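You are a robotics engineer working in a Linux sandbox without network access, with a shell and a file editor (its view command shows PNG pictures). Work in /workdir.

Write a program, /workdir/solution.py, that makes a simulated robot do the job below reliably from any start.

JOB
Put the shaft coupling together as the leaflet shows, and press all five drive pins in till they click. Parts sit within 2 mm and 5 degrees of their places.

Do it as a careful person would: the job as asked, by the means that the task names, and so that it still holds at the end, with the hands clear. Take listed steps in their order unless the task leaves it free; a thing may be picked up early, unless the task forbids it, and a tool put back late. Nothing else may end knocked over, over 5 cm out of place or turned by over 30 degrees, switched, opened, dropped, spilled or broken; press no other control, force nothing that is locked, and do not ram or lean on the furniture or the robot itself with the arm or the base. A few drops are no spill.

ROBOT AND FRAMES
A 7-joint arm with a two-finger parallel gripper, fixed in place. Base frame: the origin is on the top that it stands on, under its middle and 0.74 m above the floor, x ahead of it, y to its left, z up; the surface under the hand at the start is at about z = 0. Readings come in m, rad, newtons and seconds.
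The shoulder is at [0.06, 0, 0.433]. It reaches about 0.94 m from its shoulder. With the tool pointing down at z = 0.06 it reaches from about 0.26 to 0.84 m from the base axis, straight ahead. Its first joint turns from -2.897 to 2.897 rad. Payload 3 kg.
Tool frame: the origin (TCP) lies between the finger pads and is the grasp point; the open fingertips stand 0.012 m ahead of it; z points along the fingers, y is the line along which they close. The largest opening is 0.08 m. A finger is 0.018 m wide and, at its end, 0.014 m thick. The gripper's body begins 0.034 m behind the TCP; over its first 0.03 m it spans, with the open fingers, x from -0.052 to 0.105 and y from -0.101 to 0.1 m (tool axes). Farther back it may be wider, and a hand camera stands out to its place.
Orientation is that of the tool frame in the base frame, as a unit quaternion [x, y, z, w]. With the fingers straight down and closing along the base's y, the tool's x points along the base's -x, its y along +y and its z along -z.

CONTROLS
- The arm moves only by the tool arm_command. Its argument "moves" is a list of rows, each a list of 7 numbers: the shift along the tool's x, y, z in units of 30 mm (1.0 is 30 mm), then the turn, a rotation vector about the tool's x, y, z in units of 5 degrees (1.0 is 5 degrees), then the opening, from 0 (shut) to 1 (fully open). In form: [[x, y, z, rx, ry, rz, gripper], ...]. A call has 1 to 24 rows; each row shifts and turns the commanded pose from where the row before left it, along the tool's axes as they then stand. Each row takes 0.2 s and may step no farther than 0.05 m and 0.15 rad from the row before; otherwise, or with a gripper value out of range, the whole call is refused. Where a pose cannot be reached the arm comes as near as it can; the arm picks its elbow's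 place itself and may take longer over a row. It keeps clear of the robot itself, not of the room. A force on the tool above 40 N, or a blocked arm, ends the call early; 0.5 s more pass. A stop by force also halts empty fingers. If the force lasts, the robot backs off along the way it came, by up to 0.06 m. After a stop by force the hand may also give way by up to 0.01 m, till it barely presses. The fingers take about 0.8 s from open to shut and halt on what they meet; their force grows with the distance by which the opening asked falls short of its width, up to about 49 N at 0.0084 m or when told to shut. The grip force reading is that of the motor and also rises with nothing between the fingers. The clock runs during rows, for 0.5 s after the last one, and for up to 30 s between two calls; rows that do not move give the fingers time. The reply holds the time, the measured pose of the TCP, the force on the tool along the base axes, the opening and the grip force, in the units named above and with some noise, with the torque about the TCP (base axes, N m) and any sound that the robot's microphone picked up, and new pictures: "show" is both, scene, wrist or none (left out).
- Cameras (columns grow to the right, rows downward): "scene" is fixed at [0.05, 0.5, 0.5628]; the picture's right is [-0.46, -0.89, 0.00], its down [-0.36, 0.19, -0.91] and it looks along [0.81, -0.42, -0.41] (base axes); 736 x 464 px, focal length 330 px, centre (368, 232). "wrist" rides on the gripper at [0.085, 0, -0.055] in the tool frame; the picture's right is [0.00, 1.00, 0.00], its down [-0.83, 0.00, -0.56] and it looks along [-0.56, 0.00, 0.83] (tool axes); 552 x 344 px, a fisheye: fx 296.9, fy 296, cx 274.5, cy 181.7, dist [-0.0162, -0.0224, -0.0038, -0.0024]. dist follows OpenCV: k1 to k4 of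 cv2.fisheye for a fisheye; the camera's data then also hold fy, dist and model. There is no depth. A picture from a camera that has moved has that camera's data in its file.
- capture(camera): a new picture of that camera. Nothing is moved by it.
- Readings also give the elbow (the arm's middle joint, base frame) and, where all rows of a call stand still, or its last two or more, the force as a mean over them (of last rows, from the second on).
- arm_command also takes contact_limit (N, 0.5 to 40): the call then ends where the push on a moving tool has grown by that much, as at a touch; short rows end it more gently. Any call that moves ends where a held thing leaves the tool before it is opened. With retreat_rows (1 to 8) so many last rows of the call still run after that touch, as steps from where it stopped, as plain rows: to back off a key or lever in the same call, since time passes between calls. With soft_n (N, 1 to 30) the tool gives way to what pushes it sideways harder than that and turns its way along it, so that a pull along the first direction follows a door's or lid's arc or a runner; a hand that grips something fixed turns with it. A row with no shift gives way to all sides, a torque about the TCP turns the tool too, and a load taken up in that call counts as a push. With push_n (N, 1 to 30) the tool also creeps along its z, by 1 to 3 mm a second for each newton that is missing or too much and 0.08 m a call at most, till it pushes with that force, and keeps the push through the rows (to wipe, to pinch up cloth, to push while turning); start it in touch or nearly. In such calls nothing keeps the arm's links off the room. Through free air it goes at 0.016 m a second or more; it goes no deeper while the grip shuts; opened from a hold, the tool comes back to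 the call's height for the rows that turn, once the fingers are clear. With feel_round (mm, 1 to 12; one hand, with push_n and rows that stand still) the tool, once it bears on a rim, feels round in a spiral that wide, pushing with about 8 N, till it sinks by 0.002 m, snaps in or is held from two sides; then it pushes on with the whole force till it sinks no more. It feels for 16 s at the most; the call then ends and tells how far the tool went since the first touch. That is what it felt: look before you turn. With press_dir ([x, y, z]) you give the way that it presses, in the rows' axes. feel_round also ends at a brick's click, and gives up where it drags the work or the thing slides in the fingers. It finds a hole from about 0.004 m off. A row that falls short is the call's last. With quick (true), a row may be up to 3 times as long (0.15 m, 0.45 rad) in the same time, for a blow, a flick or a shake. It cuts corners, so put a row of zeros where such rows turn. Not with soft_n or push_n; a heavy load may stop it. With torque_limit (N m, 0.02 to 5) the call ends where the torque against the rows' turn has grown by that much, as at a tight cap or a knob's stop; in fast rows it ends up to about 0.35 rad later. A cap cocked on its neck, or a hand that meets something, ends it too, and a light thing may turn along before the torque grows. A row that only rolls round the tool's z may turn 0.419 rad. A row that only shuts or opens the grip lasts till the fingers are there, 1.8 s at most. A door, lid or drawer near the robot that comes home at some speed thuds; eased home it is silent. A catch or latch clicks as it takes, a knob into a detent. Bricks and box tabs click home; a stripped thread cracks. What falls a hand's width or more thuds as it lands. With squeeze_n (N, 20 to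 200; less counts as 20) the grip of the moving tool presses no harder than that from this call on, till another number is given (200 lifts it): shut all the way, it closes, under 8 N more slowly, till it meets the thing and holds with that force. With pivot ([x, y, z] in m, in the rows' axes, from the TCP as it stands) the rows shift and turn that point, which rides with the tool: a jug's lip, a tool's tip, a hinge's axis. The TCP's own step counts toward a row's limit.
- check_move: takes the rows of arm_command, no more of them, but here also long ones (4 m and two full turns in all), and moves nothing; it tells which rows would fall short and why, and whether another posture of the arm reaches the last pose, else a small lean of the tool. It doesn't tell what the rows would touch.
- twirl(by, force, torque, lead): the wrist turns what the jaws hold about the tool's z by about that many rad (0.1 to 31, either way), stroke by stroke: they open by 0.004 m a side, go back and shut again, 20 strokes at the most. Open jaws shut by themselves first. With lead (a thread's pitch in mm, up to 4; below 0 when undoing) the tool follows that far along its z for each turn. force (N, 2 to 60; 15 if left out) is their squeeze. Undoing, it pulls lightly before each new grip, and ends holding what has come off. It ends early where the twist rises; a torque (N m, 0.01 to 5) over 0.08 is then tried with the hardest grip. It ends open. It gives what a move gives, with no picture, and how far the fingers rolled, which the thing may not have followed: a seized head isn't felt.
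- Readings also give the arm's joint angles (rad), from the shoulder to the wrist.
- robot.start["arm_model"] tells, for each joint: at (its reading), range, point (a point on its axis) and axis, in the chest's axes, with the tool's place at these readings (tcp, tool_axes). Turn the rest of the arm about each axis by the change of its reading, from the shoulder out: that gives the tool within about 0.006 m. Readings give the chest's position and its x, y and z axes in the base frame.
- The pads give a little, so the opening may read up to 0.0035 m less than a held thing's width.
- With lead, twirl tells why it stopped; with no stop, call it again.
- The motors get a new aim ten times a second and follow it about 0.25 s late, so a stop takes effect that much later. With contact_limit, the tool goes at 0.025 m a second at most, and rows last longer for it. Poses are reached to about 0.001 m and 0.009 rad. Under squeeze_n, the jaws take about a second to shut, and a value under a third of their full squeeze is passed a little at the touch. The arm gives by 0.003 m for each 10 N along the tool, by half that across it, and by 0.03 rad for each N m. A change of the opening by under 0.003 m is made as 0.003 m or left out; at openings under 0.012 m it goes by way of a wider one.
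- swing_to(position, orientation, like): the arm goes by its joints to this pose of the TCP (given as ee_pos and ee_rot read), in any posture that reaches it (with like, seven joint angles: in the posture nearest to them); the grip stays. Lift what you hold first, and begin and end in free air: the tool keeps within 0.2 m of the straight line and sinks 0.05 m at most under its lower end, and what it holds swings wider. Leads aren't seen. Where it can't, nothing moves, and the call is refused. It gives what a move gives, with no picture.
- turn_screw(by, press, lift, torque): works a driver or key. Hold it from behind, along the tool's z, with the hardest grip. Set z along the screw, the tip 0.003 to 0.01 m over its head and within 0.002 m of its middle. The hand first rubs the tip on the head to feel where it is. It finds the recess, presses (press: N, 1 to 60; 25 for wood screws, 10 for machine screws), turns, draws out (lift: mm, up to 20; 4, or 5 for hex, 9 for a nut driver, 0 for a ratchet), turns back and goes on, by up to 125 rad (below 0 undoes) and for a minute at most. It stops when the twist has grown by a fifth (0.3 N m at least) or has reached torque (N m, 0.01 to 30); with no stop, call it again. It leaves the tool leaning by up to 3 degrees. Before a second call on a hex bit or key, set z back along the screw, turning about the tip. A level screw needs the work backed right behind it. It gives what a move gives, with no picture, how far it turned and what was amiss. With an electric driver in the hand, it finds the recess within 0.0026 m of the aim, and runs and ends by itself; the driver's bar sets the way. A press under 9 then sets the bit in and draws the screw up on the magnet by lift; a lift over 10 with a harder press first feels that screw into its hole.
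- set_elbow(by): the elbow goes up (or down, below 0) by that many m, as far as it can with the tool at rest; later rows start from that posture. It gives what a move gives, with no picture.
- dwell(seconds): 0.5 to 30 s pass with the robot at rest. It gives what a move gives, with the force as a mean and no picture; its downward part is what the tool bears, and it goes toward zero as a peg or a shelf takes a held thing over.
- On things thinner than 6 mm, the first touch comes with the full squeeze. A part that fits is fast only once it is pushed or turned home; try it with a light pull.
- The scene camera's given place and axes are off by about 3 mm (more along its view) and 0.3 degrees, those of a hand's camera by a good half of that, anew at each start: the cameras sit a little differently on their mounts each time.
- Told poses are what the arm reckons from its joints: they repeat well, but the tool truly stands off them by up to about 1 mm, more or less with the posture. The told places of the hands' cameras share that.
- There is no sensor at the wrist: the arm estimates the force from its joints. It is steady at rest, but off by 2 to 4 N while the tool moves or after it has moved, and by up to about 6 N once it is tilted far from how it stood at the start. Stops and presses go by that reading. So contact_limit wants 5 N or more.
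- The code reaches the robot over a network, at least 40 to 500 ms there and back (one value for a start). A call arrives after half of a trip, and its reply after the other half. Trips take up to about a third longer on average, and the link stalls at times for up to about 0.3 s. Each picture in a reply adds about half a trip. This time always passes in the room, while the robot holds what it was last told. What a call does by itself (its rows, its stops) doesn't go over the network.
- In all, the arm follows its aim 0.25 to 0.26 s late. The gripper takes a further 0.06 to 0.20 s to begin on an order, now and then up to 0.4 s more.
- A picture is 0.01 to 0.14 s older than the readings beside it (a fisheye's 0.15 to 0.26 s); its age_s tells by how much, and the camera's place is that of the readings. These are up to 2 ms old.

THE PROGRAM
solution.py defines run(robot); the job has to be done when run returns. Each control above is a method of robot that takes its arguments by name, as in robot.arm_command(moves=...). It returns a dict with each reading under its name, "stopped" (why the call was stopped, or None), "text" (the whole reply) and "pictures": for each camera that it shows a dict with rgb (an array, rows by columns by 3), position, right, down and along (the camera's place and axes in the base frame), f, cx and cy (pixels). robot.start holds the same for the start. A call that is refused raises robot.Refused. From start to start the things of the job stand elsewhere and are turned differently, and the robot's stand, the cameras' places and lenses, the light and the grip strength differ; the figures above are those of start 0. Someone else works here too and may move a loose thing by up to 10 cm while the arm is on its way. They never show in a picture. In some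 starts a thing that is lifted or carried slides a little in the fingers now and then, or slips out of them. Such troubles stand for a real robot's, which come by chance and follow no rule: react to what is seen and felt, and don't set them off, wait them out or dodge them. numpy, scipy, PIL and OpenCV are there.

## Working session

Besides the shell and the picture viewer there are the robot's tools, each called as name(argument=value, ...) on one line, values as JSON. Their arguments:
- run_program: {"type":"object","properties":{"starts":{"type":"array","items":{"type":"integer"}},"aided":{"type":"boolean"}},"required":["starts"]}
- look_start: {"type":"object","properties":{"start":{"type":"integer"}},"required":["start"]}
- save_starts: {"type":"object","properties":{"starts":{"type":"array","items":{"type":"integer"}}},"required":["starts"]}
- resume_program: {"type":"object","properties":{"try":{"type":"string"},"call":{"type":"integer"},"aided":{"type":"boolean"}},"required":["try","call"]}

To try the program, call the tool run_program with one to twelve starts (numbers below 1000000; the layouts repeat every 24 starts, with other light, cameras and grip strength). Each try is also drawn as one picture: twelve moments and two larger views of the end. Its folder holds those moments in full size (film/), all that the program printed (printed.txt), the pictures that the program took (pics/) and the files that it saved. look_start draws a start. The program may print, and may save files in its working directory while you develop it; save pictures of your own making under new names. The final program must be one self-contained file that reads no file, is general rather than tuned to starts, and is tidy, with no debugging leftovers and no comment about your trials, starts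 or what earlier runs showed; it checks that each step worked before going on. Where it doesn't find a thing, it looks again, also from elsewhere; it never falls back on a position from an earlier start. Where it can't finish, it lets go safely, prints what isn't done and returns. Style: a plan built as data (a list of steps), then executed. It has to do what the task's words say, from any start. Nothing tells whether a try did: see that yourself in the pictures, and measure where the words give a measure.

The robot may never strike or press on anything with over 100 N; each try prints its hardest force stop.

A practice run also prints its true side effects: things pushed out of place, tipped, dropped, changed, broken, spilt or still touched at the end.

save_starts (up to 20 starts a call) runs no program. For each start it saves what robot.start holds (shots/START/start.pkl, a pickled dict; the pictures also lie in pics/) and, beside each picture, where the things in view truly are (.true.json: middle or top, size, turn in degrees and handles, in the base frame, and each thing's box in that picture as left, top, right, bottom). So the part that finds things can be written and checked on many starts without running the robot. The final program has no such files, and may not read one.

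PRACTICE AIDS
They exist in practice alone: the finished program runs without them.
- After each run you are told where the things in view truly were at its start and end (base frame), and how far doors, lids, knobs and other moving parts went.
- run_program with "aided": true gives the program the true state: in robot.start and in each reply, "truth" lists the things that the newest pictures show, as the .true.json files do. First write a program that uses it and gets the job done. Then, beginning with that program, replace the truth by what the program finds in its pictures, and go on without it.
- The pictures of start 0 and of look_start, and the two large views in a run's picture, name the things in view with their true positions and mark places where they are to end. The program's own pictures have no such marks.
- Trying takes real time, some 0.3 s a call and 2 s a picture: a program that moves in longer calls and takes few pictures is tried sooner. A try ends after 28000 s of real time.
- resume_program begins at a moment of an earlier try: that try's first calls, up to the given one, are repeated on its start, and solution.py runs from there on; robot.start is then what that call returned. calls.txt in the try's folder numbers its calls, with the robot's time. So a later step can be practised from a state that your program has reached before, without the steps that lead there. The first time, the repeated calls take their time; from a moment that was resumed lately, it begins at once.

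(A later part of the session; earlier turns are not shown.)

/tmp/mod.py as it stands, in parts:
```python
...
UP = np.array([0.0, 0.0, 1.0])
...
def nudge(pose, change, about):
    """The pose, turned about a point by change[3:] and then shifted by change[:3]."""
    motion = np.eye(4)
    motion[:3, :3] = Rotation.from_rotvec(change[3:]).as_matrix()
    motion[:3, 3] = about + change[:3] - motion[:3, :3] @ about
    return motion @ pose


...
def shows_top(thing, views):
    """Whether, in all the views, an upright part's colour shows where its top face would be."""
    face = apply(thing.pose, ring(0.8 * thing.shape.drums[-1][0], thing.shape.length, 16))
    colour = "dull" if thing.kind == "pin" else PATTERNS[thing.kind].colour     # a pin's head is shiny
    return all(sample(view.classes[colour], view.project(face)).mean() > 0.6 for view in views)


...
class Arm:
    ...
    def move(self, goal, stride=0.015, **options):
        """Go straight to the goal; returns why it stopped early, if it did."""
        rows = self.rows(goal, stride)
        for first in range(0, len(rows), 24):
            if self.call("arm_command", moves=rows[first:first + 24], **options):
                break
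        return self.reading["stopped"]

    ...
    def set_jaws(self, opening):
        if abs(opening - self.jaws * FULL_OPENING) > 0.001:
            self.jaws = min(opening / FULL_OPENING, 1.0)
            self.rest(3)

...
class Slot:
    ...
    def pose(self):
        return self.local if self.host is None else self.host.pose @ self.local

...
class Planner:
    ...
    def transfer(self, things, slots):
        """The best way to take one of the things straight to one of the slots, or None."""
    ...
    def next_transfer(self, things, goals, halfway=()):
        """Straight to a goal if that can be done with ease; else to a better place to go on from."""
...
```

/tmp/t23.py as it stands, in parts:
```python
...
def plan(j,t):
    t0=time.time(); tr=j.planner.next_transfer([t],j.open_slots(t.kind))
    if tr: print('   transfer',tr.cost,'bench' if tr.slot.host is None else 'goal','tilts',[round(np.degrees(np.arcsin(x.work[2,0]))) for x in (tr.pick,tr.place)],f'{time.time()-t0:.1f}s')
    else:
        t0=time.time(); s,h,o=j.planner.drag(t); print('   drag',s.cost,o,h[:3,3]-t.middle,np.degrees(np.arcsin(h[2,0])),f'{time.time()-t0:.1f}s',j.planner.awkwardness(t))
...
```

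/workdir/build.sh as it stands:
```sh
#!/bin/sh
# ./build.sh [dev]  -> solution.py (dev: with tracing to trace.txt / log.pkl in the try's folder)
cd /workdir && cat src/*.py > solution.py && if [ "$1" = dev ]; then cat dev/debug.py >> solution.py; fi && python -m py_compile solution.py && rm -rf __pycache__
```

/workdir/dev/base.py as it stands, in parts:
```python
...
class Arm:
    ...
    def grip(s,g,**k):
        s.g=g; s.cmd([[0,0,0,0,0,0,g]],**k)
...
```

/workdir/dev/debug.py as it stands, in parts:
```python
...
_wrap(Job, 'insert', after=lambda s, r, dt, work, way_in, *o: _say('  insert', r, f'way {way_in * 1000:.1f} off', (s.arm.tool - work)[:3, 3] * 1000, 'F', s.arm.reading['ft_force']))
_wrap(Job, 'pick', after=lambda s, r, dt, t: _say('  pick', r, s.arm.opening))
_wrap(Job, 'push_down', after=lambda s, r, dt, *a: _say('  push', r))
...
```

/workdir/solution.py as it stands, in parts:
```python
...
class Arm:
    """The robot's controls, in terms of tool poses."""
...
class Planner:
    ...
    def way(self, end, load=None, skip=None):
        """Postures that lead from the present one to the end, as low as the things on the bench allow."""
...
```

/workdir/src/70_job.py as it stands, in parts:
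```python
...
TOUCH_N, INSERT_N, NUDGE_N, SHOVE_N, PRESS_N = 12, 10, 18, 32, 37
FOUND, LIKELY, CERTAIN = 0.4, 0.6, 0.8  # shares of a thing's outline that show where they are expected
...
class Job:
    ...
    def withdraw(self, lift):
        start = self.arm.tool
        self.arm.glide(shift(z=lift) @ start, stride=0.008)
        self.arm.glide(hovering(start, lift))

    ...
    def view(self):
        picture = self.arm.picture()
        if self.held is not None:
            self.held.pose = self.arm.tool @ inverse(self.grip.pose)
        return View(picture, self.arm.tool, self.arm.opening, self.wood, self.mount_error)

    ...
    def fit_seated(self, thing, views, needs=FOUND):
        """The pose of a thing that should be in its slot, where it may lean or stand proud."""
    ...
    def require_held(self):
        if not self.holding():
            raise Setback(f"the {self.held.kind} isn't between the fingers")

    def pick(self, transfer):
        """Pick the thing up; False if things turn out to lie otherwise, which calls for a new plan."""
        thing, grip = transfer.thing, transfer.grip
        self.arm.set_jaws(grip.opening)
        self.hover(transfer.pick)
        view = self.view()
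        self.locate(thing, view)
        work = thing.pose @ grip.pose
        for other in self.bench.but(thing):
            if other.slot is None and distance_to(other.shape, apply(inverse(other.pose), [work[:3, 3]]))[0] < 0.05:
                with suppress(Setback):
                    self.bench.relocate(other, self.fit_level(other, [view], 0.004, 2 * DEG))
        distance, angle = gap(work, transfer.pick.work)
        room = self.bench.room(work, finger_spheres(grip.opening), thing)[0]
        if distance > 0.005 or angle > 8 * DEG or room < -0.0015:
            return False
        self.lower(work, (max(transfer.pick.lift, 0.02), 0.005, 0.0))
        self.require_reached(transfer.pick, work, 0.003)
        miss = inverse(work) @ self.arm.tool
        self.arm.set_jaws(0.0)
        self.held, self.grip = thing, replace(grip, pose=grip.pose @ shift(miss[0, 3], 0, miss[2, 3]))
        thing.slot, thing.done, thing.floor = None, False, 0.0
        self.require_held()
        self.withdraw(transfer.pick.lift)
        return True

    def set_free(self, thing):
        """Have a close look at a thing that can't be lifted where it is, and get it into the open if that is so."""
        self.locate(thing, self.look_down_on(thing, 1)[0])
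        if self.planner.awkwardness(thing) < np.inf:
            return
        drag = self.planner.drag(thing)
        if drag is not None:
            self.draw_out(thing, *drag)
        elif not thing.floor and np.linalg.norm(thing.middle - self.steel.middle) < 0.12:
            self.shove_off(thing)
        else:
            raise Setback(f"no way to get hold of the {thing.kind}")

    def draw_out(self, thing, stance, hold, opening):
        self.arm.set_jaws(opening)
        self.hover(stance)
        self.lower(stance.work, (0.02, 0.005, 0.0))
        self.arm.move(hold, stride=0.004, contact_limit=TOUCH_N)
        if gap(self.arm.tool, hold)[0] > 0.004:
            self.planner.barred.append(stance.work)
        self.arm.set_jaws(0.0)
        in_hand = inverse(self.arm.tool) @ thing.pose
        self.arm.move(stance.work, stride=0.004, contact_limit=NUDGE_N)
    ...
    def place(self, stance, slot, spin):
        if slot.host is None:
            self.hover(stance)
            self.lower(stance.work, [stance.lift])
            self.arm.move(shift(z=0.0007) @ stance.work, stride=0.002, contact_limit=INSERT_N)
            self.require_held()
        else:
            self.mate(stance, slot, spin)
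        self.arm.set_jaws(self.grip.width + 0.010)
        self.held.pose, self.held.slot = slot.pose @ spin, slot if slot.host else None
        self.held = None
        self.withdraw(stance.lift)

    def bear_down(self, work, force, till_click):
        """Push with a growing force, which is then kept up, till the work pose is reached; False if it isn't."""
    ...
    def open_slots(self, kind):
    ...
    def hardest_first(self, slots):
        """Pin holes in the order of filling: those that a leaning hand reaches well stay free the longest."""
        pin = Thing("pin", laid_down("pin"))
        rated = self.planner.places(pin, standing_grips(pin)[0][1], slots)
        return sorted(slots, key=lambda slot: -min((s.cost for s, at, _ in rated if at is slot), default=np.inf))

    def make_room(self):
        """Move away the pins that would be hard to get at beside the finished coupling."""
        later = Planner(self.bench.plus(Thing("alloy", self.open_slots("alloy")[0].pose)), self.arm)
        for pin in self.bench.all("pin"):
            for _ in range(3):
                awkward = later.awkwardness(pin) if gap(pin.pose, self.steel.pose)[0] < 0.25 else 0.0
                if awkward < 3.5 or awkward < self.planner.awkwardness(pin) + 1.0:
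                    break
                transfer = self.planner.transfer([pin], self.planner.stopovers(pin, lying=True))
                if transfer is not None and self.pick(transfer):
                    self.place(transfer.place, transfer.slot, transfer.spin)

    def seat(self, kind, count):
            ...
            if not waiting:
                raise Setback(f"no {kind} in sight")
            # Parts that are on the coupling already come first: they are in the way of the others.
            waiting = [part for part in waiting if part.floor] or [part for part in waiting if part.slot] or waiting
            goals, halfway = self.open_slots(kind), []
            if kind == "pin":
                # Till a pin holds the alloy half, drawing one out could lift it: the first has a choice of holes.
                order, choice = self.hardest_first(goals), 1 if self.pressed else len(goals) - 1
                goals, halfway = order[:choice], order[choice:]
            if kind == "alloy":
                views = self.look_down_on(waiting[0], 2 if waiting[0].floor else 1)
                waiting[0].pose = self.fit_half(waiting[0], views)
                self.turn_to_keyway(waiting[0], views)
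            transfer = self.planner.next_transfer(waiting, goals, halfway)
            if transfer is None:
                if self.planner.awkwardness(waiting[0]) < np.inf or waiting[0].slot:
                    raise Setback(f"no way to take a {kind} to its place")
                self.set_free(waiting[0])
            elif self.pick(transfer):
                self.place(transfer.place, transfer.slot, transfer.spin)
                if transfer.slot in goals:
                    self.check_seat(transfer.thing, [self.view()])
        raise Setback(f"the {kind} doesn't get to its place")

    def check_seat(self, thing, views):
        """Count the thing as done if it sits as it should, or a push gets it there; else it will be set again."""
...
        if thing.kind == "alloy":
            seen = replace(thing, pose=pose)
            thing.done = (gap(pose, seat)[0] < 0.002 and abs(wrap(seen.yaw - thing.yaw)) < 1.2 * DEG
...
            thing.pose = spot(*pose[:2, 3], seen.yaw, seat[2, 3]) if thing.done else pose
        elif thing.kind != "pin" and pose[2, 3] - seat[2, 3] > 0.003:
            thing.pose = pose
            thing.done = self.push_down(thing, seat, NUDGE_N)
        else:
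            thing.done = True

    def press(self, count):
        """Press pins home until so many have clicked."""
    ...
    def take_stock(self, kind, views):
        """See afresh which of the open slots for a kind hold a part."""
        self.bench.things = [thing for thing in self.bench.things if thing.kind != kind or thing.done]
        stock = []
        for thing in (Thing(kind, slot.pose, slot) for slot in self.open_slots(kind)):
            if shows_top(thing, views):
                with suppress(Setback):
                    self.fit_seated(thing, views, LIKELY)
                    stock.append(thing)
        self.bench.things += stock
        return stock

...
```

```bash
cd /workdir; cat > dev/edit.py <<'E'
def edit(p,*pairs):
    p='/workdir/src/'+p; s=open(p).read()
    for a,b in pairs:
        assert s.count(a)==1,(p,s.count(a),a)
        s=s.replace(a,b)
    open(p,'w').write(s)
E
cd dev; python - <<'E'
from edit import edit
edit('70_job.py',
('''    def pick(self, transfer):
        """Pick the thing up; False if things turn out to lie otherwise, which calls for a new plan."""
''','''    def grasp(self, transfer):
        """Take hold of the thing; False if things turn out to lie otherwise, which calls for a new plan."""
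'''),
('''        self.require_held()
        self.withdraw(transfer.pick.lift)
        return True

''','''        self.require_held()
        return True

    def pick(self, transfer):
        grasped = self.grasp(transfer)
        if grasped:
            self.withdraw(transfer.pick.lift)
        return grasped

    def release(self, slot, spin, lift):
        self.arm.set_jaws(self.grip.width + 0.010)
        self.held.pose, self.held.slot = slot.pose @ spin, slot if slot.host else None
        self.held = None
        self.withdraw(lift)

    def straighten(self, transfer):
        """Stand a pin upright in the hole that it has slipped into, and lead it down to the bush."""
        pin, slot = transfer.thing, transfer.slot
        if self.grasp(transfer):
            tip, lean = pin.pose[:3, 3], np.cross(pin.pose[:3, 2], UP)
            upright = nudge(self.arm.tool, np.append(slot.pose[:3, 3] - tip, lean), tip)
            self.arm.move(upright, stride=0.0015, contact_limit=INSERT_N)
            self.release(slot, transfer.spin, transfer.pick.lift)
            self.check_seat(pin, [self.view()])

'''),
('''        self.arm.set_jaws(self.grip.width + 0.010)
        self.held.pose, self.held.slot = slot.pose @ spin, slot if slot.host else None
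        self.held = None
        self.withdraw(stance.lift)

    def bear_down''','''        self.release(slot, spin, stance.lift)

    def bear_down'''),
('''                goals, halfway = order[:choice], order[choice:]
''','''                goals, halfway = order[:choice], order[choice:]
            its_own = [slot for slot in goals if kind == "pin" and waiting[0].slot and waiting[0].slot.hole == slot.hole]
'''),
('''            transfer = self.planner.next_transfer(waiting, goals, halfway)
''','''            transfer = self.planner.next_transfer(waiting, its_own or goals, halfway)
'''),
('''            elif self.pick(transfer):
                self.place(transfer.place, transfer.slot, transfer.spin)
                if transfer.slot in goals''','''            elif transfer.slot in its_own:
                self.straighten(transfer)
            elif self.pick(transfer):
                self.place(transfer.place, transfer.slot, transfer.spin)
                if transfer.slot in goals'''),
('''        seat, pose = thing.pose, self.fit_seated(thing, views)''','''        seat, pose = thing.slot.pose, self.fit_seated(thing, views)'''),
('''        else:
            thing.done = True
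''','''        else:
            thing.pose, thing.done = seat, True
'''),
('''            if shows_top(thing, views):
                with suppress(Setback):
                    self.fit_seated(thing, views, LIKELY)
                    stock.append(thing)
''','''            with suppress(Setback):
                thing.pose = self.fit_seated(thing, views, LIKELY)
                stock.append(thing)
'''))
E
cd ..; sed -n '/    def seat(self/,/    def press/p' src/70_job.py
```

```text
    def seat(self, kind, count):
        """Bring parts of this kind into their places until so many are there."""
        for _ in range(10):
            waiting = [thing for thing in self.bench.all(kind) if not thing.done]
            if len(self.bench.all(kind)) - len(waiting) >= count:
                return
            if kind in ("bush", "pin") and all(map(self.under_flange, waiting)) and self.uncover(kind):
                continue
            if not waiting:
                raise Setback(f"no {kind} in sight")
            # Parts that are on the coupling already come first: they are in the way of the others.
            waiting = [part for part in waiting if part.floor] or [part for part in waiting if part.slot] or waiting
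            goals, halfway = self.open_slots(kind), []
            if kind == "pin":
                # Till a pin holds the alloy half, drawing one out could lift it: the first has a choice of holes.
                order, choice = self.hardest_first(goals), 1 if self.pressed else len(goals) - 1
                goals, halfway = order[:choice], order[choice:]
            its_own = [slot for slot in goals if kind == "pin" and waiting[0].slot and waiting[0].slot.hole == slot.hole]
            if kind == "alloy":
                views = self.look_down_on(waiting[0], 2 if waiting[0].floor else 1)
                waiting[0].pose = self.fit_half(waiting[0], views)
                self.turn_to_keyway(waiting[0], views)
            transfer = self.planner.next_transfer(waiting, its_own or goals, halfway)
            if transfer is None:
                if self.planner.awkwardness(waiting[0]) < np.inf or waiting[0].slot:
                    raise Setback(f"no way to take a {kind} to its place")
                self.set_free(waiting[0])
            elif transfer.slot in its_own:
                self.straighten(transfer)
            elif self.pick(transfer):
                self.place(transfer.place, transfer.slot, transfer.spin)
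                if transfer.slot in goals:
                    self.check_seat(transfer.thing, [self.view()])
        raise Setback(f"the {kind} doesn't get to its place")

    def check_seat(self, thing, views):
        """Count the thing as done if it sits as it should, or a push gets it there; else it will be set again."""
        seat, pose = thing.slot.pose, self.fit_seated(thing, views)
        if thing.kind == "alloy":
            seen = replace(thing, pose=pose)
            thing.done = (gap(pose, seat)[0] < 0.002 and abs(wrap(seen.yaw - thing.yaw)) < 1.2 * DEG
                          and abs(bolt_circle_turn(seen, views)) < 5 * DEG and keyway(seen, views) in (0, None))
            thing.pose = spot(*pose[:2, 3], seen.yaw, seat[2, 3]) if thing.done else pose
        elif thing.kind != "pin" and pose[2, 3] - seat[2, 3] > 0.003:
            thing.pose = pose
            thing.done = self.push_down(thing, seat, NUDGE_N)
        else:
            thing.pose, thing.done = seat, True

    def press(self, count):
```

```bash
cd /workdir/dev; python - <<'E'
from edit import edit
s=open('/workdir/src/70_job.py').read()
a=s[s.index("            goals, halfway = self.open_slots(kind), []\n"):s.index('            if kind == "alloy":\n                views')]
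edit('70_job.py',
(a,'            goals, halfway = self.aims(waiting[0])\n'),
('its_own or goals, halfway)\n','goals, halfway)\n'),
('            elif transfer.slot in its_own:\n','            elif kind == "pin" and transfer.thing.slot and transfer.thing.slot.hole == transfer.slot.hole:\n'),
('''    def make_room(self):''','''    def aims(self, part):
        """The slots that a part may go to next, and those in which it may be stood up on its way."""
        slots = self.open_slots(part.kind)
        if part.kind != "pin":
            return slots, []
        # Till a pin holds the alloy half, drawing one out could lift it: so the first has a choice of holes.
        order, choice = self.hardest_first(slots), 1 if self.pressed else len(slots) - 1
        its_own = [slot for slot in order[:choice] if part.slot and part.slot.hole == slot.hole]
        return its_own or order[:choice], order[choice:]

    def make_room(self):'''))
E
cd ..; awk 'length>120 {print FILENAME": "FNR}' src/*.py
sed -i "s/^_wrap(Job, 'pick', after=/_wrap(Job, 'straighten', after=lambda s, r, dt, t: _say('  STRAIGHTEN', t.thing.done))\n_wrap(Job, 'grasp', after=/" dev/debug.py
cat > dev/faults4.py <<'E'

# ===== dev only: let pins go just over their holes =====
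_RNG = []; _ARMED = [None]; _mate0 = Job.mate; _move0 = Arm.move; _DROPS = {}
def _mate(self, stance, slot, spin):
    if not _RNG: _RNG.append(np.random.default_rng(int(abs(self.steel.pose[0, 3]) * 1e6)))
    n = len(self.pressed)
    if self.held.kind == 'pin' and n not in _DROPS and n < 3:
        _DROPS[n] = 1; _ARMED[0] = (slot, _RNG[0].uniform(0.017, 0.024))
    try: return _mate0(self, stance, slot, spin)
    finally: _ARMED[0] = None
E
sed -n '/^def _move/,$p' dev/faults3.py >> dev/faults4.py
./build.sh dev && cat dev/faults4.py >> solution.py && python -m py_compile solution.py; rm -rf __pycache__
cat > dev/mon.sh <<'E'
#!/bin/sh
# logs free memory and the largest processes every 10 s
while :; do echo "$(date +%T) used $(free -m | awk '/Mem/{print $3}') | $(ps -eo rss= --sort=-rss | head -14 | awk '{printf "%d ", $1/1024}')"; sleep 10; done
E
chmod +x dev/mon.sh; (setsid nohup dev/mon.sh > /tmp/mon.log 2>&1 &); sleep 1; cat /tmp/mon.log
```

```text
bash: line 200: setsid: command not found
```

```bash
cd /workdir; (nohup dev/mon.sh > /tmp/mon.log 2>&1 &); sed -i "s/    if self.held.kind == 'pin' and n not in _DROPS and n < 3:/    if self.held.kind == 'pin' and n not in _DROPS and n < 3 and _FAULTY:/" dev/faults4.py; cat >> dev/faults4.py <<'E'
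_FAULTY = 'start2' in __import__('os').getcwd(); print('cwd', __import__('os').getcwd()[-20:])
E
./build.sh dev && cat dev/faults4.py >> solution.py && python -m py_compile solution.py; rm -rf __pycache__; sleep 2; cat /tmp/mon.log; rm -rf dev/src_063; cp -r src dev/src_063
```

```text
17:10:06 used 353 | 13 13 4 4 3 3 3 3 2 2 2 1 0 0 
```

run_program(starts=[225,228,229,231,156,157,158,159,160,161,162,163])

```text
start 225: the program ran to its end; ended at 1586 s after 875 calls; force stops 0; side effects: none; picture: runs/063_start225/film.png
truly, at the start (base frame, m): steel coupling half middle [0.474, 0.268, 0.023], turned 86.0 degrees; centring plug middle [0.605, 0.179, 0.02], turned -47.0 degrees; alloy coupling half middle [0.868, 0.127, 0.019], turned -114.0 degrees; buffer bush middle [0.411, 0.377, 0.01], turned -46.0 degrees; buffer bush middle [0.209, 0.212, 0.01], turned 22.0 degrees; buffer bush middle [0.305, -0.018, 0.01], turned 77.0 degrees; buffer bush middle [0.213, 0.335, 0.01], turned -97.0 degrees; buffer bush middle [0.277, 0.133, 0.01], turned -153.0 degrees; drive pin middle [0.488, 0.131, 0.008], turned -140.0 degrees; drive pin middle [0.723, 0.188, 0.008], turned -38.0 degrees; drive pin middle [0.627, 0.384, 0.008], turned 84.0 degrees; drive pin middle [0.621, 0.305, 0.008], turned -70.0 degrees; drive pin middle [0.747, 0.267, 0.008], turned 47.0 degrees; paint marker middle [0.052, 0.539, 0.007], turned -25.0 degrees; shaft coupling leaflet middle [0.469, 0.517, 0.133], turned -1.0 degrees
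truly, at the end (base frame, m): steel coupling half middle [0.474, 0.267, 0.023], turned 86.0 degrees; centring plug middle [0.474, 0.267, 0.048], turned 162.0 degrees; alloy coupling half middle [0.474, 0.267, 0.069], turned 86.0 degrees; drive pin middle [0.448, 0.237, 0.052], turned -106.0 degrees; drive pin middle [0.495, 0.233, 0.052], turned -30.0 degrees; drive pin middle [0.512, 0.277, 0.052], turned 16.0 degrees; drive pin middle [0.437, 0.282, 0.052], turned 135.0 degrees; drive pin middle [0.477, 0.307, 0.052], turned 60.0 degrees; shaft coupling leaflet middle [0.469, 0.517, 0.133], turned -1.0 degrees; pin block middle [0.762, 0.345, 0.013], turned 4.0 degrees
cwd ir/runs/063_start225
put bush 5 into a pocket: the bush doesn't go in
put the plug into the bore: the arm was stopped: the held thing left the tool; the commanded pose is now the measured one
set pin 1 into its hole: dropped on purpose
set pin 2 into its hole: dropped on purpose
set pin 3 into its hole: the arm was stopped: stopped in row 3: the held thing left the tool; the commanded pose is now the measured one
set pin 3 into its hole: dropped on purpose
set pin 5 into its hole: the arm was stopped: the held thing left the tool; the commanded pose is now the measured one
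The coupling is assembled and all five pins are pressed home.

start 228: the program ran to its end; ended at 1142 s after 613 calls; force stops 0; side effects: none; picture: runs/063_start228/film.png
truly, at the start (base frame, m): steel coupling half middle [0.278, 0.483, 0.023], turned 12.0 degrees; centring plug middle [0.152, 0.491, 0.02], turned -176.0 degrees; alloy coupling half middle [0.192, 0.232, 0.019], turned -87.0 degrees; buffer bush middle [0.343, 0.696, 0.01], turned -62.0 degrees; buffer bush middle [0.449, 0.495, 0.01], turned 64.0 degrees; buffer bush middle [0.214, 0.743, 0.01], turned -86.0 degrees; buffer bush middle [0.438, 0.546, 0.01], turned 29.0 degrees; buffer bush middle [0.414, 0.412, 0.01], turned -37.0 degrees; drive pin middle [0.505, 0.401, 0.008], turned 17.0 degrees; drive pin middle [0.222, 0.318, 0.008], turned -164.0 degrees; drive pin middle [0.5, 0.11, 0.008], turned 167.0 degrees; drive pin middle [0.472, 0.166, 0.008], turned -4.0 degrees; drive pin middle [0.379, 0.121, 0.008], turned 135.0 degrees; pin block middle [0.414, 0.216, 0.013], turned -83.0 degrees; shaft coupling leaflet middle [0.634, 0.432, 0.133], turned -91.0 degrees
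truly, at the end (base frame, m): steel coupling half middle [0.223, 0.411, 0.023], turned 12.0 degrees; centring plug middle [0.223, 0.411, 0.048], turned 145.0 degrees; alloy coupling half middle [0.223, 0.411, 0.069], turned 12.0 degrees; drive pin middle [0.228, 0.451, 0.052], turned 85.0 degrees; drive pin middle [0.187, 0.427, 0.052], turned 142.0 degrees; drive pin middle [0.263, 0.419, 0.052], turned 26.0 degrees; drive pin middle [0.196, 0.381, 0.052], turned 53.0 degrees; drive pin middle [0.243, 0.376, 0.052], turned -27.0 degrees; pin block middle [0.414, 0.216, 0.013], turned -83.0 degrees; shaft coupling leaflet middle [0.634, 0.432, 0.133], turned -91.0 degrees
cwd ir/runs/063_start228
put bush 1 into a pocket: the steel isn't where it was
set pin 1 into its hole: dropped on purpose
set pin 2 into its hole: dropped on purpose
set pin 3 into its hole: dropped on purpose
The coupling is assembled and all five pins are pressed home.

start 229: the program ran to its end; ended at 1178 s after 746 calls; force stops 0; side effects: none; picture: runs/063_start229/film.png
truly, at the start (base frame, m): steel coupling half middle [0.154, 0.718, 0.023], turned 86.0 degrees; centring plug middle [0.214, 0.574, 0.02], turned 143.0 degrees; alloy coupling half middle [0.218, 0.235, 0.019], turned 58.0 degrees; buffer bush middle [0.153, 0.561, 0.01], turned -2.0 degrees; buffer bush middle [0.303, 0.629, 0.01], turned 17.0 degrees; buffer bush middle [0.247, 0.802, 0.01], turned 90.0 degrees; buffer bush middle [0.269, 0.503, 0.01], turned -104.0 degrees; buffer bush middle [0.368, 0.42, 0.01], turned 96.0 degrees; drive pin middle [0.13, 0.488, 0.008], turned 40.0 degrees; drive pin middle [0.358, 0.048, 0.008], turned 14.0 degrees; drive pin middle [0.435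, 0.116, 0.008], turned 163.0 degrees; drive pin middle [0.478, 0.184, 0.008], turned -14.0 degrees; drive pin middle [0.333, 0.35, 0.008], turned 38.0 degrees; pin block middle [0.38, 0.21, 0.013], turned -90.0 degrees; shaft coupling leaflet middle [0.56, 0.478, 0.133], turned -91.0 degrees
truly, at the end (base frame, m): steel coupling half middle [0.155, 0.718, 0.023], turned 89.0 degrees; centring plug middle [0.155, 0.718, 0.048], turned 150.0 degrees; alloy coupling half middle [0.155, 0.718, 0.069], turned 89.0 degrees; drive pin middle [0.193, 0.729, 0.052], turned -43.0 degrees; drive pin middle [0.155, 0.758, 0.052], turned -94.0 degrees; drive pin middle [0.13, 0.686, 0.052], turned -101.0 degrees; drive pin middle [0.117, 0.731, 0.052], turned 144.0 degrees; drive pin middle [0.177, 0.685, 0.052], turned 126.0 degrees
cwd ir/runs/063_start229
set pin 1 into its hole: the arm was stopped: stopped in row 4: the held thing left the tool; the commanded pose is now the measured one
set pin 1 into its hole: dropped on purpose
set pin 2 into its hole: dropped on purpose
set pin 3 into its hole: dropped on purpose
set pin 5 into its hole: the arm was stopped: the held thing left the tool; the commanded pose is now the measured one
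set pin 5 into its hole: the arm was stopped: stopped in row 1: the held thing left the tool; the commanded pose is now the measured one
The coupling is assembled and all five pins are pressed home.

start 231: the program ran to its end; ended at 1434 s after 734 calls; force stops 0; side effects: none; picture: runs/063_start231/film.png
truly, at the start (base frame, m): steel coupling half middle [0.238, 0.268, 0.023], turned 34.0 degrees; centring plug middle [0.434, 0.321, 0.02], turned -85.0 degrees; alloy coupling half middle [0.305, 0.071, 0.019], turned -102.0 degrees; buffer bush middle [0.295, 0.673, 0.01], turned 136.0 degrees; buffer bush middle [0.33, 0.507, 0.01], turned 5.0 degrees; buffer bush middle [0.341, 0.442, 0.01], turned 153.0 degrees; buffer bush middle [0.5, 0.62, 0.01], turned 26.0 degrees; buffer bush middle [0.413, 0.395, 0.01], turned -1.0 degrees; drive pin middle [0.46, 0.247, 0.008], turned -84.0 degrees; drive pin middle [0.485, 0.143, 0.008], turned -167.0 degrees; drive pin middle [0.393, 0.261, 0.008], turned 131.0 degrees; drive pin middle [0.53, -0.072, 0.008], turned -78.0 degrees; drive pin middle [0.394, -0.132, 0.008], turned -26.0 degrees
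truly, at the end (base frame, m): steel coupling half middle [0.238, 0.268, 0.023], turned 34.0 degrees; centring plug middle [0.238, 0.269, 0.048], turned -61.0 degrees; alloy coupling half middle [0.238, 0.269, 0.069], turned 34.0 degrees; drive pin middle [0.224, 0.231, 0.052], turned 54.0 degrees; drive pin middle [0.269, 0.244, 0.052], turned -5.0 degrees; drive pin middle [0.227, 0.307, 0.052], turned 65.0 degrees; drive pin middle [0.198, 0.27, 0.052], turned -9.0 degrees; drive pin middle [0.271, 0.291, 0.052], turned 60.0 degrees; pin block middle [0.43, 0.06, 0.013], turned -90.0 degrees; shaft coupling leaflet middle [0.628, 0.343, 0.133], turned -89.0 degrees
cwd ir/runs/063_start231
set pin 1 into its hole: dropped on purpose
set pin 2 into its hole: dropped on purpose
set pin 3 into its hole: dropped on purpose
set pin 4 into its hole: the arm was stopped: stopped in row 4: the held thing left the tool; the commanded pose is now the measured one
set pin 4 into its hole: the arm was stopped: stopped in row 4: the held thing left the tool; the commanded pose is now the measured one
set pin 5 into its hole: the arm was stopped: stopped in row 4: the held thing left the tool; the commanded pose is now the measured one
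The coupling is assembled and all five pins are pressed home.

start 156: the program ran to its end; ended at 1202 s after 674 calls; force stops 0; side effects: none; picture: runs/063_start156/film.png
truly, at the start (base frame, m): steel coupling half middle [0.278, 0.483, 0.023], turned 12.0 degrees; centring plug middle [0.152, 0.491, 0.02], turned -176.0 degrees; alloy coupling half middle [0.192, 0.232, 0.019], turned -87.0 degrees; buffer bush middle [0.343, 0.696, 0.01], turned -62.0 degrees; buffer bush middle [0.449, 0.495, 0.01], turned 64.0 degrees; buffer bush middle [0.214, 0.743, 0.01], turned -86.0 degrees; buffer bush middle [0.438, 0.546, 0.01], turned 29.0 degrees; buffer bush middle [0.414, 0.412, 0.01], turned -37.0 degrees; drive pin middle [0.505, 0.401, 0.008], turned 17.0 degrees; drive pin middle [0.222, 0.318, 0.008], turned -164.0 degrees; drive pin middle [0.5, 0.11, 0.008], turned 167.0 degrees; drive pin middle [0.472, 0.166, 0.008], turned -4.0 degrees; drive pin middle [0.379, 0.121, 0.008], turned 135.0 degrees
truly, at the end (base frame, m): steel coupling half middle [0.278, 0.483, 0.023], turned 12.0 degrees; centring plug middle [0.278, 0.483, 0.048], turned 162.0 degrees; alloy coupling half middle [0.278, 0.483, 0.069], turned 12.0 degrees; drive pin middle [0.252, 0.453, 0.052], turned -127.0 degrees; drive pin middle [0.242, 0.499, 0.052], turned 137.0 degrees; drive pin middle [0.317, 0.491, 0.052], turned 11.0 degrees; drive pin middle [0.298, 0.448, 0.052], turned -37.0 degrees; drive pin middle [0.283, 0.523, 0.052], turned 148.0 degrees; pin block middle [0.414, 0.216, 0.013], turned -83.0 degrees; shaft coupling leaflet middle [0.634, 0.432, 0.133], turned -91.0 degrees
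cwd ir/runs/063_start156
put bush 2 into a pocket: the bush isn't between the fingers
set pin 1 into its hole: the arm was stopped: stopped in row 3: the held thing left the tool; the commanded pose is now the measured one
set pin 2 into its hole: the arm was stopped: stopped in row 4: the held thing left the tool; the commanded pose is now the measured one
set pin 5 into its hole: the arm was stopped: the held thing left the tool; the commanded pose is now the measured one
The coupling is assembled and all five pins are pressed home.

start 157: the program ran to its end; ended at 735 s after 474 calls; force stops 0; side effects: none; picture: runs/063_start157/film.png
truly, at the start (base frame, m): steel coupling half middle [0.154, 0.718, 0.023], turned 86.0 degrees; centring plug middle [0.214, 0.574, 0.02], turned 143.0 degrees; alloy coupling half middle [0.218, 0.235, 0.019], turned 58.0 degrees; buffer bush middle [0.153, 0.561, 0.01], turned -2.0 degrees; buffer bush middle [0.303, 0.629, 0.01], turned 17.0 degrees; buffer bush middle [0.247, 0.802, 0.01], turned 90.0 degrees; buffer bush middle [0.269, 0.503, 0.01], turned -104.0 degrees; buffer bush middle [0.368, 0.42, 0.01], turned 96.0 degrees; drive pin middle [0.13, 0.488, 0.008], turned 40.0 degrees; drive pin middle [0.358, 0.048, 0.008], turned 14.0 degrees; drive pin middle [0.435, 0.116, 0.008], turned 163.0 degrees; drive pin middle [0.478, 0.184, 0.008], turned -14.0 degrees; drive pin middle [0.333, 0.35, 0.008], turned 38.0 degrees; pin block middle [0.38, 0.21, 0.013], turned -90.0 degrees; shaft coupling leaflet middle [0.56, 0.478, 0.133], turned -91.0 degrees
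truly, at the end (base frame, m): steel coupling half middle [0.154, 0.718, 0.023], turned 87.0 degrees; centring plug middle [0.154, 0.719, 0.048], turned 148.0 degrees; alloy coupling half middle [0.154, 0.719, 0.069], turned 87.0 degrees; drive pin middle [0.193, 0.729, 0.052], turned -33.0 degrees; drive pin middle [0.157, 0.759, 0.052], turned -94.0 degrees; drive pin middle [0.176, 0.685, 0.052], turned -34.0 degrees; drive pin middle [0.117, 0.733, 0.052], turned 151.0 degrees; drive pin middle [0.129, 0.688, 0.052], turned -101.0 degrees
cwd ir/runs/063_start157
The coupling is assembled and all five pins are pressed home.

start 158: the program ran to its end; ended at 825 s after 468 calls; force stops 1, the hardest at 40 N; side effects: none; picture: runs/063_start158/film.png
truly, at the start (base frame, m): steel coupling half middle [0.39, 0.175, 0.023], turned -17.0 degrees; centring plug middle [0.597, 0.041, 0.02], turned 139.0 degrees; alloy coupling half middle [0.311, -0.125, 0.019], turned -47.0 degrees; buffer bush middle [0.738, 0.273, 0.01], turned -54.0 degrees; buffer bush middle [0.524, 0.01, 0.01], turned 157.0 degrees; buffer bush middle [0.719, 0.131, 0.01], turned 68.0 degrees; buffer bush middle [0.834, 0.319, 0.01], turned 90.0 degrees; buffer bush middle [0.557, 0.252, 0.01], turned -116.0 degrees; drive pin middle [0.565, 0.12, 0.008], turned -45.0 degrees; drive pin middle [0.69, -0.007, 0.008], turned -26.0 degrees; drive pin middle [0.45, -0.043, 0.008], turned -61.0 degrees; drive pin middle [0.431, -0.3, 0.008], turned -78.0 degrees; drive pin middle [0.29, -0.002, 0.008], turned -153.0 degrees
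truly, at the end (base frame, m): steel coupling half middle [0.39, 0.176, 0.023], turned -16.0 degrees; centring plug middle [0.39, 0.176, 0.048], turned 162.0 degrees; alloy coupling half middle [0.39, 0.176, 0.069], turned -16.0 degrees; drive pin middle [0.365, 0.207, 0.052], turned 117.0 degrees; drive pin middle [0.391, 0.136, 0.052], turned -79.0 degrees; drive pin middle [0.412, 0.209, 0.052], turned 45.0 degrees; drive pin middle [0.428, 0.164, 0.052], turned 7.0 degrees; drive pin middle [0.352, 0.162, 0.052], turned 36.0 degrees; pin block middle [0.417, -0.191, 0.013], turned -135.0 degrees
cwd ir/runs/063_start158
The coupling is assembled and all five pins are pressed home.

start 159: the program ran to its end; ended at 966 s after 509 calls; force stops 0; side effects: none; picture: runs/063_start159/film.png
truly, at the start (base frame, m): steel coupling half middle [0.238, 0.268, 0.023], turned 34.0 degrees; centring plug middle [0.434, 0.321, 0.02], turned -85.0 degrees; alloy coupling half middle [0.305, 0.071, 0.019], turned -102.0 degrees; buffer bush middle [0.295, 0.673, 0.01], turned 136.0 degrees; buffer bush middle [0.33, 0.507, 0.01], turned 5.0 degrees; buffer bush middle [0.341, 0.442, 0.01], turned 153.0 degrees; buffer bush middle [0.5, 0.62, 0.01], turned 26.0 degrees; buffer bush middle [0.413, 0.395, 0.01], turned -1.0 degrees; drive pin middle [0.46, 0.247, 0.008], turned -84.0 degrees; drive pin middle [0.485, 0.143, 0.008], turned -167.0 degrees; drive pin middle [0.393, 0.261, 0.008], turned 131.0 degrees; drive pin middle [0.53, -0.072, 0.008], turned -78.0 degrees; drive pin middle [0.394, -0.132, 0.008], turned -26.0 degrees
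truly, at the end (base frame, m): steel coupling half middle [0.237, 0.268, 0.023], turned 34.0 degrees; centring plug middle [0.237, 0.268, 0.048], turned -64.0 degrees; alloy coupling half middle [0.238, 0.268, 0.069], turned 34.0 degrees; drive pin middle [0.224, 0.231, 0.052], turned 85.0 degrees; drive pin middle [0.271, 0.291, 0.052], turned 57.0 degrees; drive pin middle [0.227, 0.307, 0.052], turned 76.0 degrees; drive pin middle [0.269, 0.244, 0.052], turned -29.0 degrees; drive pin middle [0.198, 0.27, 0.052], turned 45.0 degrees; pin block middle [0.43, 0.06, 0.013], turned -90.0 degrees; shaft coupling leaflet middle [0.628, 0.343, 0.133], turned -89.0 degrees
cwd ir/runs/063_start159
The coupling is assembled and all five pins are pressed home.

start 160: the program ran to its end; ended at 1013 s after 629 calls; force stops 1, the hardest at 40 N; side effects: none; picture: runs/063_start160/film.png
truly, at the start (base frame, m): steel coupling half middle [0.434, 0.06, 0.023], turned -49.0 degrees; centring plug middle [0.646, 0.05, 0.02], turned 140.0 degrees; alloy coupling half middle [0.266, -0.112, 0.019], turned 138.0 degrees; buffer bush middle [0.458, -0.072, 0.01], turned 45.0 degrees; buffer bush middle [0.791, 0.156, 0.01], turned 60.0 degrees; buffer bush middle [0.554, 0.093, 0.01], turned -151.0 degrees; buffer bush middle [0.574, 0.329, 0.01], turned -134.0 degrees; buffer bush middle [0.692, 0.267, 0.01], turned 67.0 degrees; drive pin middle [0.516, -0.176, 0.008], turned -7.0 degrees; drive pin middle [0.506, 0.139, 0.008], turned 124.0 degrees; drive pin middle [0.373, -0.072, 0.008], turned -6.0 degrees; drive pin middle [0.535, -0.111, 0.008], turned -92.0 degrees; drive pin middle [0.332, 0.019, 0.008], turned 0.0 degrees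; shaft coupling leaflet middle [0.677, -0.212, 0.133], turned -136.0 degrees; pin block middle [0.383, -0.241, 0.013], turned -138.0 degrees
truly, at the end (base frame, m): steel coupling half middle [0.433, 0.06, 0.023], turned -49.0 degrees; centring plug middle [0.433, 0.059, 0.048], turned 133.0 degrees; alloy coupling half middle [0.433, 0.059, 0.069], turned -49.0 degrees; drive pin middle [0.394, 0.068, 0.052], turned 107.0 degrees; drive pin middle [0.413, 0.025, 0.052], turned -6.0 degrees; drive pin middle [0.43, 0.099, 0.052], turned 60.0 degrees; drive pin middle [0.46, 0.03, 0.052], turned -38.0 degrees; drive pin middle [0.47, 0.075, 0.052], turned 1.0 degrees; shaft coupling leaflet middle [0.677, -0.212, 0.133], turned -136.0 degrees; pin block middle [0.383, -0.241, 0.013], turned -138.0 degrees
cwd ir/runs/063_start160
put the alloy half on, keyway over keyway: the arm was stopped: stopped in row 3: the held thing left the tool; the commanded pose is now the measured one
set pin 2 into its hole: the arm was stopped: stopped in row 1: the held thing left the tool; the commanded pose is now the measured one
set pin 2 into its hole: the arm was stopped: stopped in row 1: the held thing left the tool; the commanded pose is now the measured one
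The coupling is assembled and all five pins are pressed home.

start 161: the program ran to its end; ended at 1172 s after 699 calls; force stops 0; side effects: none; picture: runs/063_start161/film.png
truly, at the start (base frame, m): steel coupling half middle [0.399, 0.384, 0.023], turned 9.0 degrees; centring plug middle [0.167, 0.331, 0.02], turned 13.0 degrees; alloy coupling half middle [0.246, 0.131, 0.019], turned 99.0 degrees; buffer bush middle [0.303, 0.643, 0.01], turned -86.0 degrees; buffer bush middle [0.403, 0.725, 0.01], turned 109.0 degrees; buffer bush middle [0.2, 0.488, 0.01], turned 124.0 degrees; buffer bush middle [0.446, 0.536, 0.01], turned -82.0 degrees; buffer bush middle [0.266, 0.366, 0.01], turned 24.0 degrees; drive pin middle [0.337, 0.01, 0.008], turned -92.0 degrees; drive pin middle [0.39, -0.017, 0.008], turned -92.0 degrees; drive pin middle [0.507, 0.004, 0.008], turned -64.0 degrees; drive pin middle [0.315, 0.25, 0.008], turned -166.0 degrees; drive pin middle [0.497, 0.134, 0.008], turned -37.0 degrees; pin block middle [0.43, 0.16, 0.013], turned -90.0 degrees; shaft coupling leaflet middle [0.614, 0.506, 0.133], turned -86.0 degrees; rust guard aerosol can middle [0.67, -0.15, 0.095], turned -110.0 degrees
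truly, at the end (base frame, m): steel coupling half middle [0.399, 0.384, 0.023], turned 9.0 degrees; centring plug middle [0.399, 0.384, 0.048], turned 12.0 degrees; alloy coupling half middle [0.399, 0.385, 0.069], turned 9.0 degrees; drive pin middle [0.371, 0.356, 0.052], turned -112.0 degrees; drive pin middle [0.438, 0.391, 0.052], turned 16.0 degrees; drive pin middle [0.417, 0.349, 0.052], turned -41.0 degrees; drive pin middle [0.363, 0.402, 0.052], turned 95.0 degrees; drive pin middle [0.405, 0.424, 0.052], turned -164.0 degrees; shaft coupling leaflet middle [0.614, 0.506, 0.133], turned -86.0 degrees; pin block middle [0.43, 0.16, 0.013], turned -90.0 degrees
cwd ir/runs/063_start161
put bush 5 into a pocket: the arm was stopped: the held thing left the tool; the commanded pose is now the measured one
put the alloy half on, keyway over keyway: the arm was stopped: stopped in row 4: the held thing left the tool; the commanded pose is now the measured one
set pin 3 into its hole: the arm was stopped: the held thing left the tool; the commanded pose is now the measured one
set pin 5 into its hole: the arm was stopped: the held thing left the tool; the commanded pose is now the measured one
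set pin 5 into its hole: the arm was stopped: the held thing left the tool; the commanded pose is now the measured one
The coupling is assembled and all five pins are pressed home.

start 162: the program ran to its end; ended at 988 s after 615 calls; force stops 0; side effects: none; picture: runs/063_start162/film.png
truly, at the start (base frame, m): steel coupling half middle [0.226, 0.292, 0.023], turned 138.0 degrees; centring plug middle [0.346, 0.44, 0.02], turned -89.0 degrees; alloy coupling half middle [0.3, -0.064, 0.019], turned 21.0 degrees; buffer bush middle [0.287, 0.457, 0.01], turned 31.0 degrees; buffer bush middle [0.26, 0.589, 0.01], turned 23.0 degrees; buffer bush middle [0.41, 0.619, 0.01], turned 37.0 degrees; buffer bush middle [0.261, 0.661, 0.01], turned -81.0 degrees; buffer bush middle [0.377, 0.72, 0.01], turned 168.0 degrees; drive pin middle [0.459, 0.441, 0.008], turned -120.0 degrees; drive pin middle [0.372, 0.205, 0.008], turned -5.0 degrees; drive pin middle [0.303, 0.07, 0.008], turned 140.0 degrees; drive pin middle [0.473, 0.276, 0.008], turned 5.0 degrees; drive pin middle [0.457, -0.053, 0.008], turned -19.0 degrees; pin block middle [0.446, 0.13, 0.013], turned -87.0 degrees; shaft coupling leaflet middle [0.613, 0.317, 0.133], turned -89.0 degrees
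truly, at the end (base frame, m): steel coupling half middle [0.226, 0.292, 0.023], turned 138.0 degrees; centring plug middle [0.226, 0.292, 0.048], turned -112.0 degrees; alloy coupling half middle [0.226, 0.292, 0.069], turned 138.0 degrees; drive pin middle [0.234, 0.253, 0.052], turned 100.0 degrees; drive pin middle [0.196, 0.319, 0.052], turned 97.0 degrees; drive pin middle [0.266, 0.288, 0.052], turned 7.0 degrees; drive pin middle [0.242, 0.329, 0.052], turned 70.0 degrees; drive pin middle [0.191, 0.272, 0.052], turned -153.0 degrees; pin block middle [0.446, 0.13, 0.013], turned -87.0 degrees; shaft coupling leaflet middle [0.613, 0.317, 0.133], turned -89.0 degrees
cwd ir/runs/063_start162
set pin 1 into its hole: the arm was stopped: the held thing left the tool; the commanded pose is now the measured one
set pin 2 into its hole: the arm was stopped: stopped in row 3: the held thing left the tool; the commanded pose is now the measured one
set pin 5 into its hole: the arm was stopped: stopped in row 1: the held thing left the tool; the commanded pose is now the measured one
The coupling is assembled and all five pins are pressed home.

start 163: the program ran to its end; ended at 1036 s after 630 calls; force stops 0; side effects: none; picture: runs/063_start163/film.png
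truly, at the start (base frame, m): steel coupling half middle [0.725, 0.28, 0.023], turned 47.0 degrees; centring plug middle [0.406, 0.105, 0.02], turned -139.0 degrees; alloy coupling half middle [0.291, -0.133, 0.019], turned -25.0 degrees; buffer bush middle [0.602, 0.258, 0.01], turned 95.0 degrees; buffer bush middle [0.626, 0.456, 0.01], turned -9.0 degrees; buffer bush middle [0.669, 0.186, 0.01], turned 172.0 degrees; buffer bush middle [0.582, 0.048, 0.01], turned 98.0 degrees; buffer bush middle [0.846, 0.249, 0.01], turned 16.0 degrees; drive pin middle [0.814, 0.147, 0.008], turned 136.0 degrees; drive pin middle [0.619, -0.011, 0.008], turned -98.0 degrees; drive pin middle [0.552, -0.133, 0.008], turned -152.0 degrees; drive pin middle [0.631, 0.114, 0.008], turned 4.0 degrees; drive pin middle [0.465, 0.012, 0.008], turned 123.0 degrees; pin block middle [0.488, -0.12, 0.013], turned -135.0 degrees; shaft coupling leaflet middle [0.802, -0.079, 0.133], turned -134.0 degrees
truly, at the end (base frame, m): steel coupling half middle [0.724, 0.281, 0.023], turned 47.0 degrees; centring plug middle [0.724, 0.281, 0.048], turned -84.0 degrees; alloy coupling half middle [0.724, 0.28, 0.069], turned 46.0 degrees; drive pin middle [0.76, 0.263, 0.052], turned -11.0 degrees; drive pin middle [0.685, 0.273, 0.052], turned -143.0 degrees; drive pin middle [0.719, 0.241, 0.052], turned 72.0 degrees; drive pin middle [0.705, 0.316, 0.052], turned 108.0 degrees; drive pin middle [0.752, 0.31, 0.052], turned -111.0 degrees; shaft coupling leaflet middle [0.802, -0.079, 0.133], turned -134.0 degrees
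cwd ir/runs/063_start163
set pin 4 into its hole: the arm was stopped: the held thing left the tool; the commanded pose is now the measured one
set pin 5 into its hole: the arm was stopped: the held thing left the tool; the commanded pose is now the measured one
The coupling is assembled and all five pins are pressed home.
```

```bash
cd /workdir; pkill -f dev/mon.sh; sort -k3 -n -r /tmp/mon.log | head -3; grep -h "END cpu" runs/063_*/trace.txt | awk '{printf "%s ", $NF}'; echo; grep -B1 -H "STRAIGHTEN" runs/063_*/trace.txt | cut -c1-150; grep -H "stock pin \[[0-9]" runs/063_*/trace.txt | cut -c1-80; diff -r src dev/src_063 && echo same
```

```text
17:21:18 used 2975 | 299 299 297 295 295 286 284 223 206 204 203 200 25 15 
17:21:08 used 2975 | 299 299 297 295 295 286 284 223 206 204 203 200 25 15 
17:21:28 used 2972 | 299 299 297 295 295 286 284 223 206 204 203 200 25 15 
297 237 236 240 300 319 305 306 325 327 331 319 
runs/063_start225/trace.txt-[809]   fit_seated pin v83 sup 0.77 d [ 0.75  0.   -0.61] r [-1.35  3.17  0.02]  
runs/063_start225/trace.txt:[809]   STRAIGHTEN True
--
runs/063_start225/trace.txt-[995]   fit_seated pin v103 sup 0.82 d [ 0.01 -0.21  0.95] r [-0.54  0.38  0.  ]  
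runs/063_start225/trace.txt:[995]   STRAIGHTEN True
--
runs/063_start225/trace.txt-[1280]   fit_seated pin v139 sup 0.79 d [ 0.16 -0.57  0.31] r [-0.09 -0.45 -0.  ]  
runs/063_start225/trace.txt:[1280]   STRAIGHTEN True
--
runs/063_start228/trace.txt-[538]   fit_seated pin v63 sup 0.90 d [ 0.01 -0.5   0.49] r [-1.71 -0.02  0.02]  
runs/063_start228/trace.txt:[538]   STRAIGHTEN True
--
runs/063_start228/trace.txt-[700]   fit_seated pin v82 sup 0.90 d [ 0.81 -0.27  1.13] r [-0.36 -0.05 -0.  ]  
runs/063_start228/trace.txt:[700]   STRAIGHTEN True
--
runs/063_start228/trace.txt-[888]   fit_seated pin v102 sup 0.87 d [ 0.92 -0.59  0.42] r [-1.62 -0.82  0.01]  
runs/063_start228/trace.txt:[888]   STRAIGHTEN True
--
runs/063_start229/trace.txt-[504]   fit_seated pin v62 sup 0.89 d [-0.03 -0.1   0.53] r [ 2.47 -0.36 -0.03]  
runs/063_start229/trace.txt:[504]   STRAIGHTEN True
--
runs/063_start229/trace.txt-[647]   fit_seated pin v81 sup 0.78 d [ 0.63  0.19 -0.24] r [ 0.29  1.51 -0.01]  
runs/063_start229/trace.txt:[647]   STRAIGHTEN True
--
runs/063_start229/trace.txt-[812]   fit_seated pin v101 sup 0.87 d [ 0.24 -0.5  -0.12] r [ 1.33 -0.25 -0.01]  
runs/063_start229/trace.txt:[812]   STRAIGHTEN True
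--
runs/063_start231/trace.txt-[482]   fit_seated pin v51 sup 1.00 d [0.21 0.62 0.3 ] r [-0.75  0.96 -0.  ]  
runs/063_start231/trace.txt:[482]   STRAIGHTEN True
--
runs/063_start231/trace.txt-[696]   fit_seated pin v72 sup 0.84 d [-0.33  0.24  0.51] r [1.34 0.55 0.01]  
runs/063_start231/trace.txt:[696]   STRAIGHTEN True
--
runs/063_start231/trace.txt-[894]   fit_seated pin v92 sup 0.87 d [ 0.5  -0.5  -0.45] r [1.12 1.73 0.01]  
runs/063_start231/trace.txt:[894]   STRAIGHTEN True
runs/063_start225/trace.txt:[786]   stock pin [3]
runs/063_start225/trace.txt:[971]   stock pin [0]
runs/063_start225/trace.txt:[1254]   stock pin [2]
runs/063_start228/trace.txt:[514]   stock pin [0]
runs/063_start228/trace.txt:[673]   stock pin [1]
runs/063_start228/trace.txt:[863]   stock pin [3]
runs/063_start229/trace.txt:[483]   stock pin [4]
runs/063_start229/trace.txt:[625]   stock pin [0]
runs/063_start229/trace.txt:[791]   stock pin [1]
runs/063_start231/trace.txt:[451]   stock pin [1]
runs/063_start231/trace.txt:[666]   stock pin [0]
runs/063_start231/trace.txt:[868]   stock pin [2]
same
```

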